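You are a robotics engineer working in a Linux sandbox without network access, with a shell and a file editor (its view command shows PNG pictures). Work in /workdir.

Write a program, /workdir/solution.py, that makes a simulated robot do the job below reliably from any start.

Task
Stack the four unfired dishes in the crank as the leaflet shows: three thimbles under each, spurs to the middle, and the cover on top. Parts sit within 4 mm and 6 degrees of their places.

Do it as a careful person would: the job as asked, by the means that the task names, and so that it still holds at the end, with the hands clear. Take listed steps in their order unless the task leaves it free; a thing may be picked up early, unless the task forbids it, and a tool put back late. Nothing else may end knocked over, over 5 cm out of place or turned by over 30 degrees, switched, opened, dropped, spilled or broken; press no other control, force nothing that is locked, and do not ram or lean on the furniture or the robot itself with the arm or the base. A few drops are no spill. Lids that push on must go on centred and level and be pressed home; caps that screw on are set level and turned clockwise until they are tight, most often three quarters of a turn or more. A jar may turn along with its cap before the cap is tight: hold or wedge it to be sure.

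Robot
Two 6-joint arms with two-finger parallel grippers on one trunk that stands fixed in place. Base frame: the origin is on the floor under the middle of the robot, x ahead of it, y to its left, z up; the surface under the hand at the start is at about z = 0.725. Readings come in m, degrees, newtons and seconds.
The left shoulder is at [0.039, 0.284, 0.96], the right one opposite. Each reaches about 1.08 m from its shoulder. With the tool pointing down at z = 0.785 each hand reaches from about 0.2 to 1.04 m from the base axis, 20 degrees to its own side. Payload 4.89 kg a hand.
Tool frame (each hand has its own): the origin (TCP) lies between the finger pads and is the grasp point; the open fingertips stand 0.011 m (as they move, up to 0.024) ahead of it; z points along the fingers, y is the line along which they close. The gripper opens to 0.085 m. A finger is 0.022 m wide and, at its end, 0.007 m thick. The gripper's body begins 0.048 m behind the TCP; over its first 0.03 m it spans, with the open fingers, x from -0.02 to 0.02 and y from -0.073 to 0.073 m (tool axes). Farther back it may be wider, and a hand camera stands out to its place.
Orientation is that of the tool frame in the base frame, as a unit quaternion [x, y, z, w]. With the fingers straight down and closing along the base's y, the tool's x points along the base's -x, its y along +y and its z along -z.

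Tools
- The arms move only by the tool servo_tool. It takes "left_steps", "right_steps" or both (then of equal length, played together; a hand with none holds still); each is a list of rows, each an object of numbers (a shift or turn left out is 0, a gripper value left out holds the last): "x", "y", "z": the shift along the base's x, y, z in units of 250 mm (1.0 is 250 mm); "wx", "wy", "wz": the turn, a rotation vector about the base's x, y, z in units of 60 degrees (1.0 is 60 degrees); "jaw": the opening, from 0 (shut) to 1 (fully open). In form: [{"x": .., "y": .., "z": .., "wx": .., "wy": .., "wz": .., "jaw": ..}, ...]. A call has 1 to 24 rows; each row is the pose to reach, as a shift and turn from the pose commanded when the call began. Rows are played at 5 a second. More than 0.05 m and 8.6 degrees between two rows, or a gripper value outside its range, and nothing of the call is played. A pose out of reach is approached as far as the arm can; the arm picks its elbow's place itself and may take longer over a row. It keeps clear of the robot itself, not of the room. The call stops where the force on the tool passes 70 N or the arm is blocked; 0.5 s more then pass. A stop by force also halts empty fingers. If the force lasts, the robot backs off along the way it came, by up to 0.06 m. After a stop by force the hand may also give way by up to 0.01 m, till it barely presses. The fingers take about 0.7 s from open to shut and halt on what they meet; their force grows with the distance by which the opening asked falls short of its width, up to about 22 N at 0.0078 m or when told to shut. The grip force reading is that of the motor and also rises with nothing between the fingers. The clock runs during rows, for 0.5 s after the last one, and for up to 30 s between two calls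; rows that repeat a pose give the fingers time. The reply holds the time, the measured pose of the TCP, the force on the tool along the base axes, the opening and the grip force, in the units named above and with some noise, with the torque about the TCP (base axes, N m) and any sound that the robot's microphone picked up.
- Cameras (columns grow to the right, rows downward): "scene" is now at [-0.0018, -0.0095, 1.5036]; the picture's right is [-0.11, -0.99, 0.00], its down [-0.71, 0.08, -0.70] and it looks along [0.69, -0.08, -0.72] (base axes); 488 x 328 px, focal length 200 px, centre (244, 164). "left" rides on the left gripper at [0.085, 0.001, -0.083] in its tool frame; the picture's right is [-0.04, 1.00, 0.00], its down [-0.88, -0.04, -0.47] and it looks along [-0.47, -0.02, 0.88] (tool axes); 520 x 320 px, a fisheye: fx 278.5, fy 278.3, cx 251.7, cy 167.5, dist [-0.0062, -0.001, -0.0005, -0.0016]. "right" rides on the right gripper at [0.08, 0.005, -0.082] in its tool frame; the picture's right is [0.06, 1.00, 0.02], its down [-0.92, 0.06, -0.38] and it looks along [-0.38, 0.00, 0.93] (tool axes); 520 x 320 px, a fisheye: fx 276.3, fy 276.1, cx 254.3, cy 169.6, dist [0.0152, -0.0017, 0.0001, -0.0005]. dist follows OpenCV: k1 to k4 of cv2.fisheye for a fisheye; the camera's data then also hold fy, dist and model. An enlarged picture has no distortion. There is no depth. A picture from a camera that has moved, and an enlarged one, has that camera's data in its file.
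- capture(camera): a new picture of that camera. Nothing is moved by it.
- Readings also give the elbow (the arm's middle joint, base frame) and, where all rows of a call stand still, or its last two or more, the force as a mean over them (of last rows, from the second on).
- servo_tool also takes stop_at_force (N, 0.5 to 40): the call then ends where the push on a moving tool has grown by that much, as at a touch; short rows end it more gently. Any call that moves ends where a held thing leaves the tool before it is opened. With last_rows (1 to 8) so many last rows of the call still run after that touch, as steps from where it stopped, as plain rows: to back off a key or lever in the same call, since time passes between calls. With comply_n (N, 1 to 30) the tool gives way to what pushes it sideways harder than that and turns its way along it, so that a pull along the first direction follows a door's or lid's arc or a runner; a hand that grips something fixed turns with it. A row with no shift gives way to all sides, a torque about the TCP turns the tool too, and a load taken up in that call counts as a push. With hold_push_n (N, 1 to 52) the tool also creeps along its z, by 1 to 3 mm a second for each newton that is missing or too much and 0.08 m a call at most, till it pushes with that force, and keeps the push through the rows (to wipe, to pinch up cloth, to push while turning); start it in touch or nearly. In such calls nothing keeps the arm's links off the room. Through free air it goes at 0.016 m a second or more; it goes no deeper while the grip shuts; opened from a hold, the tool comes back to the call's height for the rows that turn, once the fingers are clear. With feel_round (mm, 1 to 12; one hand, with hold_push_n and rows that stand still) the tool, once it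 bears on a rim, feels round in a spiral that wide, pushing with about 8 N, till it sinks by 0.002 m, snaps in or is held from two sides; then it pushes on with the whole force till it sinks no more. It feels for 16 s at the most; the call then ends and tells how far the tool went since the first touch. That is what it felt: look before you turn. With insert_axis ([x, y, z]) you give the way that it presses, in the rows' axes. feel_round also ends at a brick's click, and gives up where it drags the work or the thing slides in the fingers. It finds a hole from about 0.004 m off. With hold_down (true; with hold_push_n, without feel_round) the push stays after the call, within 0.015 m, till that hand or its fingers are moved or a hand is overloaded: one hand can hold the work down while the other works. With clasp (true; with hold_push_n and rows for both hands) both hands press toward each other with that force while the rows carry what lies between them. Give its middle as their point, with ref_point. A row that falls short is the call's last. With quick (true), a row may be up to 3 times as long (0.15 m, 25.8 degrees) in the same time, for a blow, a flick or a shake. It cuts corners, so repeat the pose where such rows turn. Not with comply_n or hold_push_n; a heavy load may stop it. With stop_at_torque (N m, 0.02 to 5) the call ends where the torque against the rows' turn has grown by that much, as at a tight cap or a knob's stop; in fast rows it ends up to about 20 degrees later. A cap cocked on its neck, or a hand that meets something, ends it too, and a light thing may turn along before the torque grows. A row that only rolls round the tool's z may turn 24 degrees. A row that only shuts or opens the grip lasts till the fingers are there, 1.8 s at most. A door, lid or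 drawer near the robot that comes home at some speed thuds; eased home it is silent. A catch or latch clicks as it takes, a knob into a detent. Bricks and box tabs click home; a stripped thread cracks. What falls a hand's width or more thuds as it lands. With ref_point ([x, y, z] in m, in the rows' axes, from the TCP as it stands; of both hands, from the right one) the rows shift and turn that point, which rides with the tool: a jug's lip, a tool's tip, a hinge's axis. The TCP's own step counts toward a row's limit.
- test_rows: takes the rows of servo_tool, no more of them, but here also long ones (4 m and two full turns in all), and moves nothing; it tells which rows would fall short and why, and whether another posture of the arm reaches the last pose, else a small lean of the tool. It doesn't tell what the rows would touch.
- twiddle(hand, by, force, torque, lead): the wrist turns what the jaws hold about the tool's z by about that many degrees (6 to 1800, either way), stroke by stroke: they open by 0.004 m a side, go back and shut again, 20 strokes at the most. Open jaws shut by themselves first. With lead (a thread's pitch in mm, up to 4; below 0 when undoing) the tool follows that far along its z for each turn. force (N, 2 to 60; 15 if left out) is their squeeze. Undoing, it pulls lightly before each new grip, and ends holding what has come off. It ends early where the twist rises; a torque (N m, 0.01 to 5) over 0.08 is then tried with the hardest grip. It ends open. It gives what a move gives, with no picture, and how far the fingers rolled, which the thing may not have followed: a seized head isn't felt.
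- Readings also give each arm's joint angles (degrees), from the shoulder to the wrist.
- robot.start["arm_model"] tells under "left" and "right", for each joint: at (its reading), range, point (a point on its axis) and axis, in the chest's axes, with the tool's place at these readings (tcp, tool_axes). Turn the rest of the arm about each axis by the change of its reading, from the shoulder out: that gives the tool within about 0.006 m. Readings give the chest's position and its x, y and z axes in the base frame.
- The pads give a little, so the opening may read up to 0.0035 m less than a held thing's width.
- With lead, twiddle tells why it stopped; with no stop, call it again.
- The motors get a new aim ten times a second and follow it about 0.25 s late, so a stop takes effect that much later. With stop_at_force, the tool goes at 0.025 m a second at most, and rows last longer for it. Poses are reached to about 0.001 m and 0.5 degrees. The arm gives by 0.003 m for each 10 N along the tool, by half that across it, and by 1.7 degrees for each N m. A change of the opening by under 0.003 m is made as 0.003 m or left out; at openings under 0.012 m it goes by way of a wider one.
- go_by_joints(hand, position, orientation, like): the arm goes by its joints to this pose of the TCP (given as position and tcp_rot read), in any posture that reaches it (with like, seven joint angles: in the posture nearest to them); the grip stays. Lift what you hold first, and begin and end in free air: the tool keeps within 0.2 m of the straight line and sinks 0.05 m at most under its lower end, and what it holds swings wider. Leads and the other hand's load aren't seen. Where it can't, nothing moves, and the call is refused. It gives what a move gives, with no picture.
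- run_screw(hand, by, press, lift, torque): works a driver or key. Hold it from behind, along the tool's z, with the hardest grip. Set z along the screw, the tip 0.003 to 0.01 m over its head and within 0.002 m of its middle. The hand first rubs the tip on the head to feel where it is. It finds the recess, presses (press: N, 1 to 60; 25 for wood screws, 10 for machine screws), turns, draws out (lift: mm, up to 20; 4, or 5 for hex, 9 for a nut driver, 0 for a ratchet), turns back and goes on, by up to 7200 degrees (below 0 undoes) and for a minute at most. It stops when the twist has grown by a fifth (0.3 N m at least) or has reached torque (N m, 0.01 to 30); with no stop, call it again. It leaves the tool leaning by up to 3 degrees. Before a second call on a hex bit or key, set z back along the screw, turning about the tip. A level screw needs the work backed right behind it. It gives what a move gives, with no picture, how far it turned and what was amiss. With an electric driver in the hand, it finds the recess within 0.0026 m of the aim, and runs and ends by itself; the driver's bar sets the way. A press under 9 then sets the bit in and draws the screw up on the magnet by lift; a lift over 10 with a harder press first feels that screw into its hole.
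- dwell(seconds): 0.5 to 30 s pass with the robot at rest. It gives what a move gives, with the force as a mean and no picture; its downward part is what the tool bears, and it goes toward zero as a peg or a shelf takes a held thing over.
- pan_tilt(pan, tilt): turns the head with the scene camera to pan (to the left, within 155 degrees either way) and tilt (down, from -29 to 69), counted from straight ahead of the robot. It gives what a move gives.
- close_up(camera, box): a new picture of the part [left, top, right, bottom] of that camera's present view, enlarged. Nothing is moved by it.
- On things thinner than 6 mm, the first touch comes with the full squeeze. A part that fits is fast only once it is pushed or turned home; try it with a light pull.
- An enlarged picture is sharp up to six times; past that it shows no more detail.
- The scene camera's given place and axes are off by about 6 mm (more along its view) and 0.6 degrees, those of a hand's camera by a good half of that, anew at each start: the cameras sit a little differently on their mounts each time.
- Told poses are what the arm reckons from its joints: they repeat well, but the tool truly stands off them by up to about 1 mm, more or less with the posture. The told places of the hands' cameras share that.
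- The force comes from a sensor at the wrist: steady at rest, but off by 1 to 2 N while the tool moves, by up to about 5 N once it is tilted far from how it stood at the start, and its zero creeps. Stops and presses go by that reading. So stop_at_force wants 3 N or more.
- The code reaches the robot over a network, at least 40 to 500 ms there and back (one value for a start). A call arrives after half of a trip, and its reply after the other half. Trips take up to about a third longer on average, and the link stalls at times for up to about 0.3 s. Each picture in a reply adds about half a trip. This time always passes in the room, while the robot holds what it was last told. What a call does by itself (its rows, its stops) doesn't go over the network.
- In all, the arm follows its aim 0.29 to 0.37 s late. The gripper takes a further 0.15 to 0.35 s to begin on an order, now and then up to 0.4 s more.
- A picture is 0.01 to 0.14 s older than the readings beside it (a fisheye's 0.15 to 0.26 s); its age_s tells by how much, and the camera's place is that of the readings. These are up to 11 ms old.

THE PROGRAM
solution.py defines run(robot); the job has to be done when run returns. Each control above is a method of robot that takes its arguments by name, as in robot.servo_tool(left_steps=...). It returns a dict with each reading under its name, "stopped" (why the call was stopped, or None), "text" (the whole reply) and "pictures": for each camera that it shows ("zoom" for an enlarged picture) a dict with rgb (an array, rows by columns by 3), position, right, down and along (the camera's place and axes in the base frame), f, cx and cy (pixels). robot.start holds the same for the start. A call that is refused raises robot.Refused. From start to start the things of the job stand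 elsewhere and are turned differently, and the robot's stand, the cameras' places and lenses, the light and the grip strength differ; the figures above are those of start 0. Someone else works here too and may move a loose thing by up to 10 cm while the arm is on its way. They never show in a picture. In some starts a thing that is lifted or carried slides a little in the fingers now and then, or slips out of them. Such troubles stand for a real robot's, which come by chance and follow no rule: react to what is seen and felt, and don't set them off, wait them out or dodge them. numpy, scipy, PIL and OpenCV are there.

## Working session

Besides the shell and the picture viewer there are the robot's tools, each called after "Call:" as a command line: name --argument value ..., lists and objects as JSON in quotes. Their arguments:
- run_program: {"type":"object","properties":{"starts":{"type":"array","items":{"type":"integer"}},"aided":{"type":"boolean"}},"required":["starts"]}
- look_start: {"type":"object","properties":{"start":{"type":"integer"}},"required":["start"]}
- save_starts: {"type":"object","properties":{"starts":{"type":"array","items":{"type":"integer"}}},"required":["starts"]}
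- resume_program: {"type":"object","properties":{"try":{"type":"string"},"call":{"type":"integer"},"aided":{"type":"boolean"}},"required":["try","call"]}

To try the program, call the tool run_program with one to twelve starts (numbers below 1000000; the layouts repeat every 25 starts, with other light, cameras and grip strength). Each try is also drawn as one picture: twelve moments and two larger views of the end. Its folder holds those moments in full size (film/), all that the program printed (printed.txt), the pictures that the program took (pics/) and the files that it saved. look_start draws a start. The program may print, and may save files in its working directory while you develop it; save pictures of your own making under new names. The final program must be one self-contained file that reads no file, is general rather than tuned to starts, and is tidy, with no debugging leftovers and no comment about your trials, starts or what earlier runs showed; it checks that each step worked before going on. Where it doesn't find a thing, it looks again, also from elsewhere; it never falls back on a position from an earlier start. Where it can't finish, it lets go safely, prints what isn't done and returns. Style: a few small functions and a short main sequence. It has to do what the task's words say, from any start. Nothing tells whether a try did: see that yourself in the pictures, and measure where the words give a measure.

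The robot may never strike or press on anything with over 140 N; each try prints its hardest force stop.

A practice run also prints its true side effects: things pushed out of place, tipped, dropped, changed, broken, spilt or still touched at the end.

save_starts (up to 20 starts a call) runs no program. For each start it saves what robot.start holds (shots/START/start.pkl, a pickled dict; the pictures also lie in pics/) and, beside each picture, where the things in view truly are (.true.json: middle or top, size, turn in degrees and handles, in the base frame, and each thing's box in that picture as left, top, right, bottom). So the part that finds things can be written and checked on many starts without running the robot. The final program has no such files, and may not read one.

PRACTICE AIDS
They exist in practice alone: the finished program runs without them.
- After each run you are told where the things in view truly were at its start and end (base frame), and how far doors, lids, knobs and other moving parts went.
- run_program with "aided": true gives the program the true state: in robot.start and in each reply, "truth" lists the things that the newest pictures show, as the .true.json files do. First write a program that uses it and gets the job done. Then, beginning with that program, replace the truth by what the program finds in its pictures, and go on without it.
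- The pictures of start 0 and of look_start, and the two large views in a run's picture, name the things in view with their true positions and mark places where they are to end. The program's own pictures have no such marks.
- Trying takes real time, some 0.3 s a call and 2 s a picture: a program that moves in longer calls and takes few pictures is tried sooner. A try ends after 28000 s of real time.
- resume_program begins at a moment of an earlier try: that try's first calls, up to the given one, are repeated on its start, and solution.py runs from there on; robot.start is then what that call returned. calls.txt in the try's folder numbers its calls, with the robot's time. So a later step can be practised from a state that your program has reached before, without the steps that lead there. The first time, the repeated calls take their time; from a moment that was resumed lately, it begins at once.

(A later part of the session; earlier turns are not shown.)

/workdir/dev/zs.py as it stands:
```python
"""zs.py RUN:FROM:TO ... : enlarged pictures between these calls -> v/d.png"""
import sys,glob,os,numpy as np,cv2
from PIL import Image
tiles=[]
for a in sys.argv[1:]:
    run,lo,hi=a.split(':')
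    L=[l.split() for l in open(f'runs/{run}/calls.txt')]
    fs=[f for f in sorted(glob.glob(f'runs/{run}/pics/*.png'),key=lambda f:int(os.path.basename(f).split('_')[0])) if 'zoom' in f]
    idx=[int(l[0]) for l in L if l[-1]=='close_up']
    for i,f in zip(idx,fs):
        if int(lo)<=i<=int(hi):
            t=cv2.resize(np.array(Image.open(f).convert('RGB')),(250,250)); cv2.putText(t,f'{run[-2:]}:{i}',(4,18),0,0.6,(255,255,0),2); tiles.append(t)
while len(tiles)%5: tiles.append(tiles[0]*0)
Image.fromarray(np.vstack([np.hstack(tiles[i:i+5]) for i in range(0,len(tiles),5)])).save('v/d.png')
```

View /workdir/v/d1.png

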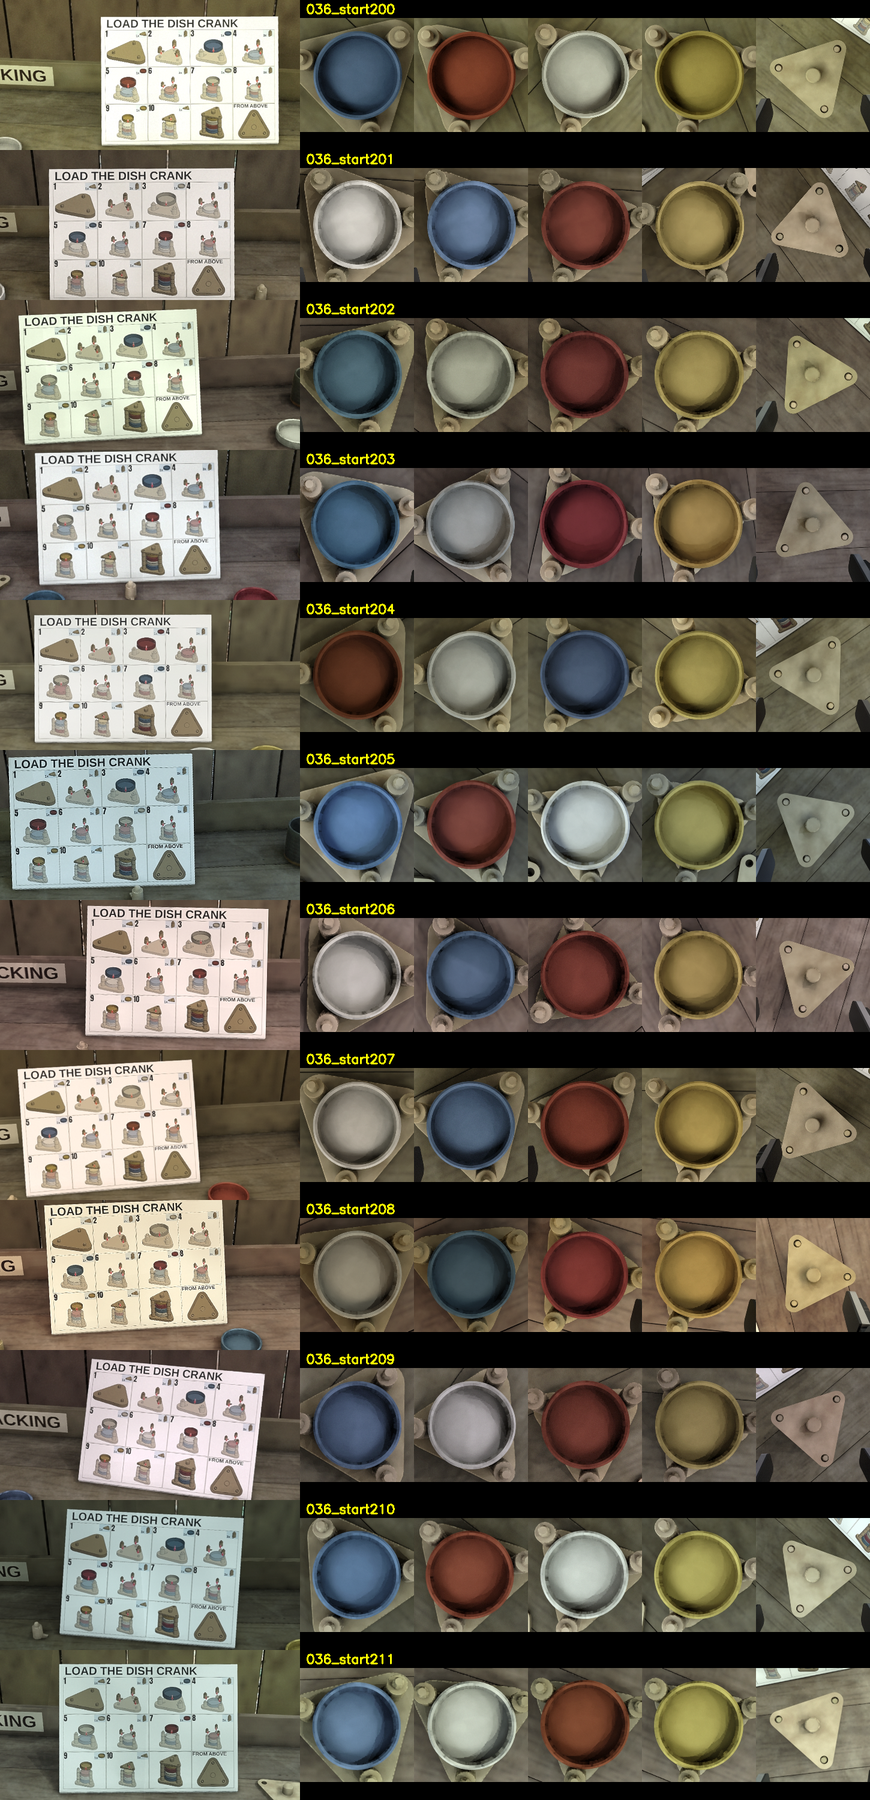

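```bash
cd /workdir && cmp solution.py runs/036_start211/solution.py && echo same && python3 dev/zs.py 036_start211:474:575 && python3 - <<'E'
import glob,os,numpy as np,cv2
from PIL import Image
run='runs/036_start211'
L=[l.split() for l in open(f'{run}/calls.txt')]
print([(l[0],l[1],l[-1][0]) for l in L[476:522]])
print([(l[0],l[1],l[-1][0]) for l in L[556:]])
fs=[f for f in sorted(glob.glob(f'{run}/pics/*.png'),key=lambda f:int(os.path.basename(f).split('_')[0])) if 'zoom' in f]
idx=[int(l[0]) for l in L if l[-1]=='close_up']; F=dict(zip(idx,fs))
pick=[i for i in idx if (i>=476 and i-1 not in F and not 530<=i<=550)]
print(pick)
tiles=[]
for i in pick:
    t=cv2.resize(np.array(Image.open(F[i]).convert('RGB')),(280,280)); cv2.putText(t,str(i),(4,18),0,0.6,(255,255,0),2); tiles.append(t)
while len(tiles)%5: tiles.append(tiles[0]*0)
Image.fromarray(np.vstack([np.hstack(tiles[i:i+5]) for i in range(0,len(tiles),5)])).save('v/d1.png')
tiles=[]
for r in sorted(glob.glob('runs/035_start*'))+sorted(glob.glob('runs/036_start*')):
    im=np.array(Image.open(sorted(glob.glob(r+'/film/*'))[-1]).convert('RGB'))[70:270,200:440]
    im=np.ascontiguousarray(im); cv2.putText(im,r.split('start')[1],(4,18),0,0.6,(255,255,0),2); tiles.append(im)
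Image.fromarray(np.vstack([np.hstack(tiles[i:i+6]) for i in range(0,24,6)])).save('v/d2.png')
E
```

```text
same
[('477', '1239.3', 's'), ('478', '1241.5', 's'), ('479', '1246.8', 's'), ('480', '1247.0', 'c'), ('481', '1248.1', 'c'), ('482', '1248.5', 'c'), ('483', '1248.9', 'c'), ('484', '1251.1', 's'), ('485', '1253.0', 's'), ('486', '1254.8', 's'), ('487', '1255.0', 'c'), ('488', '1258.3', 's'), ('489', '1260.3', 's'), ('490', '1262.6', 's'), ('491', '1262.8', 'c'), ('492', '1263.9', 'c'), ('493', '1264.3', 'c'), ('494', '1264.7', 'c'), ('495', '1267.1', 's'), ('496', '1269.0', 's'), ('497', '1270.8', 's'), ('498', '1271.0', 'c'), ('499', '1274.1', 's'), ('500', '1276.2', 's'), ('501', '1278.5', 's'), ('502', '1278.7', 'c'), ('503', '1279.8', 'c'), ('504', '1280.2', 'c'), ('505', '1280.6', 'c'), ('506', '1283.2', 's'), ('507', '1285.1', 's'), ('508', '1286.7', 's'), ('509', '1286.9', 'c'), ('510', '1290.1', 's'), ('511', '1292.2', 's'), ('512', '1294.7', 's'), ('513', '1294.8', 'c'), ('514', '1296.0', 'c'), ('515', '1296.6', 'c'), ('516', '1297.0', 'c'), ('517', '1300.0', 's'), ('518', '1301.9', 's'), ('519', '1303.8', 's'), ('520', '1304.0', 'c'), ('521', '1307.3', 's'), ('522', '1309.4', 's')]
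[('557', '1386.5', 's'), ('558', '1392.0', 's'), ('559', '1392.2', 'c'), ('560', '1393.4', 'c'), ('561', '1393.8', 'c'), ('562', '1394.3', 'c'), ('563', '1396.5', 's'), ('564', '1398.3', 's'), ('565', '1400.2', 's'), ('566', '1400.3', 'c'), ('567', '1404.9', 's'), ('568', '1407.1', 's'), ('569', '1409.4', 's'), ('570', '1411.8', 's'), ('571', '1412.0', 'c'), ('572', '1414.0', 's'), ('573', '1415.5', 's'), ('574', '1421.2', 's'), ('575', '1424.8', 's')]
[480, 487, 491, 498, 502, 509, 513, 520, 552, 554, 559, 566, 571]
```

View /workdir/v/d1.png

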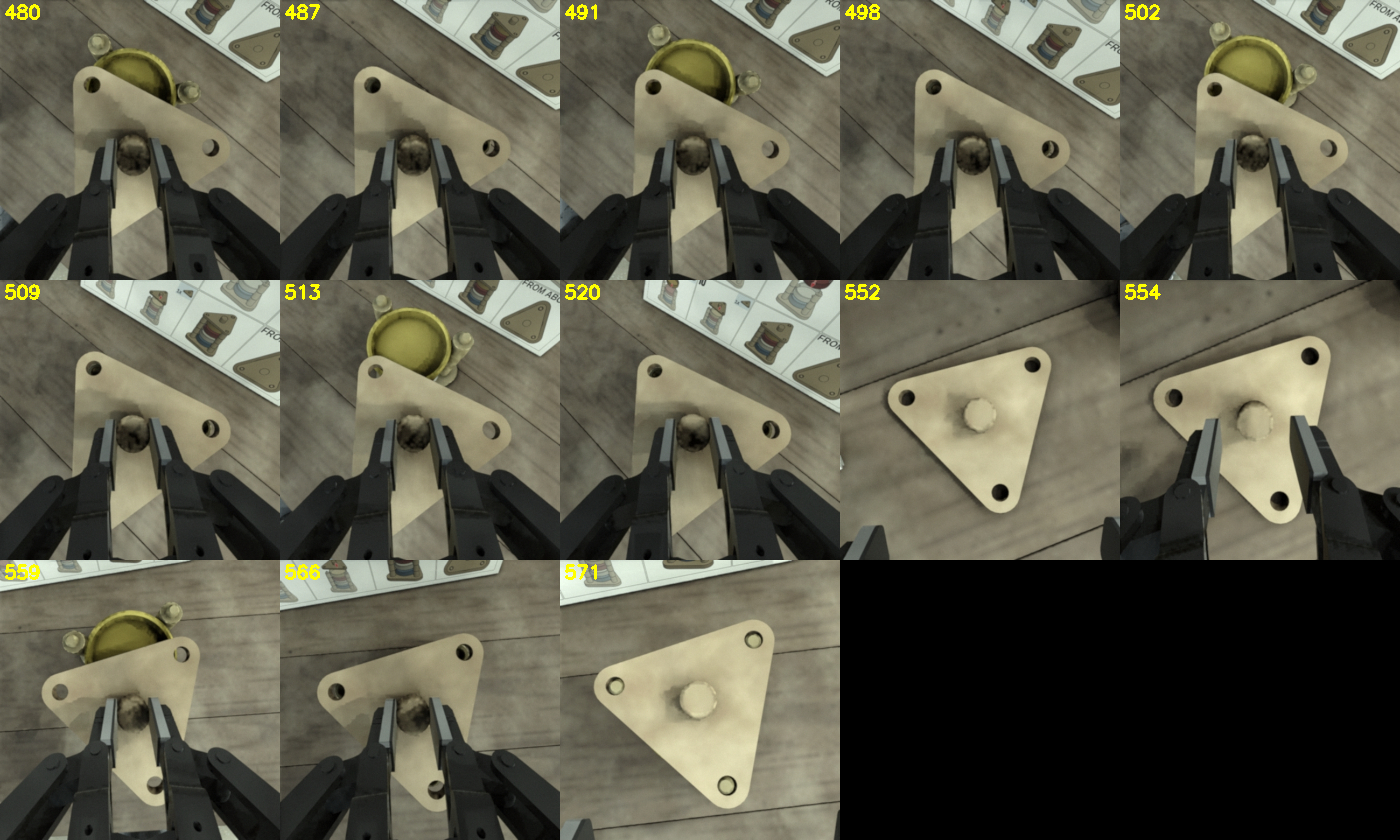

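View /workdir/v/d2.png

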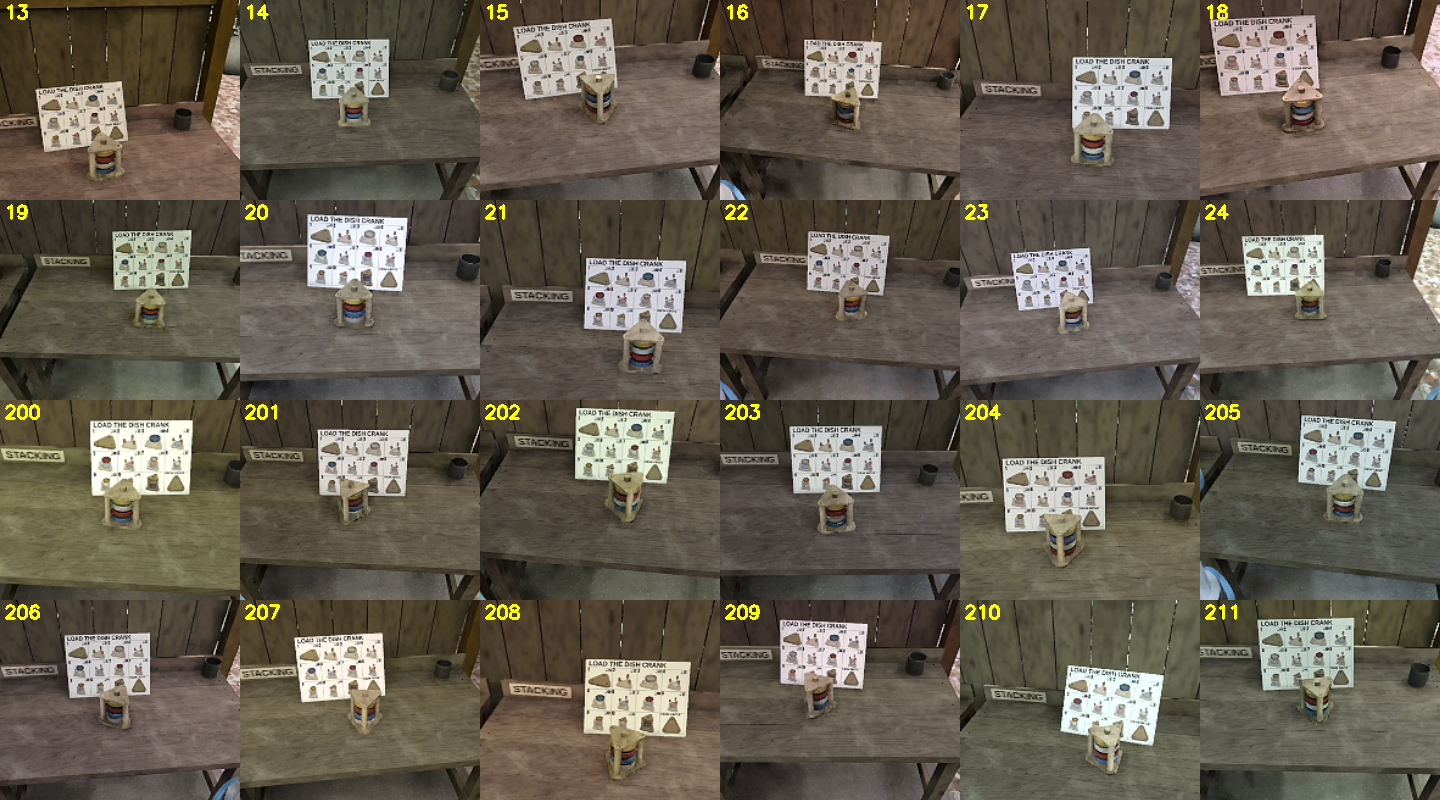

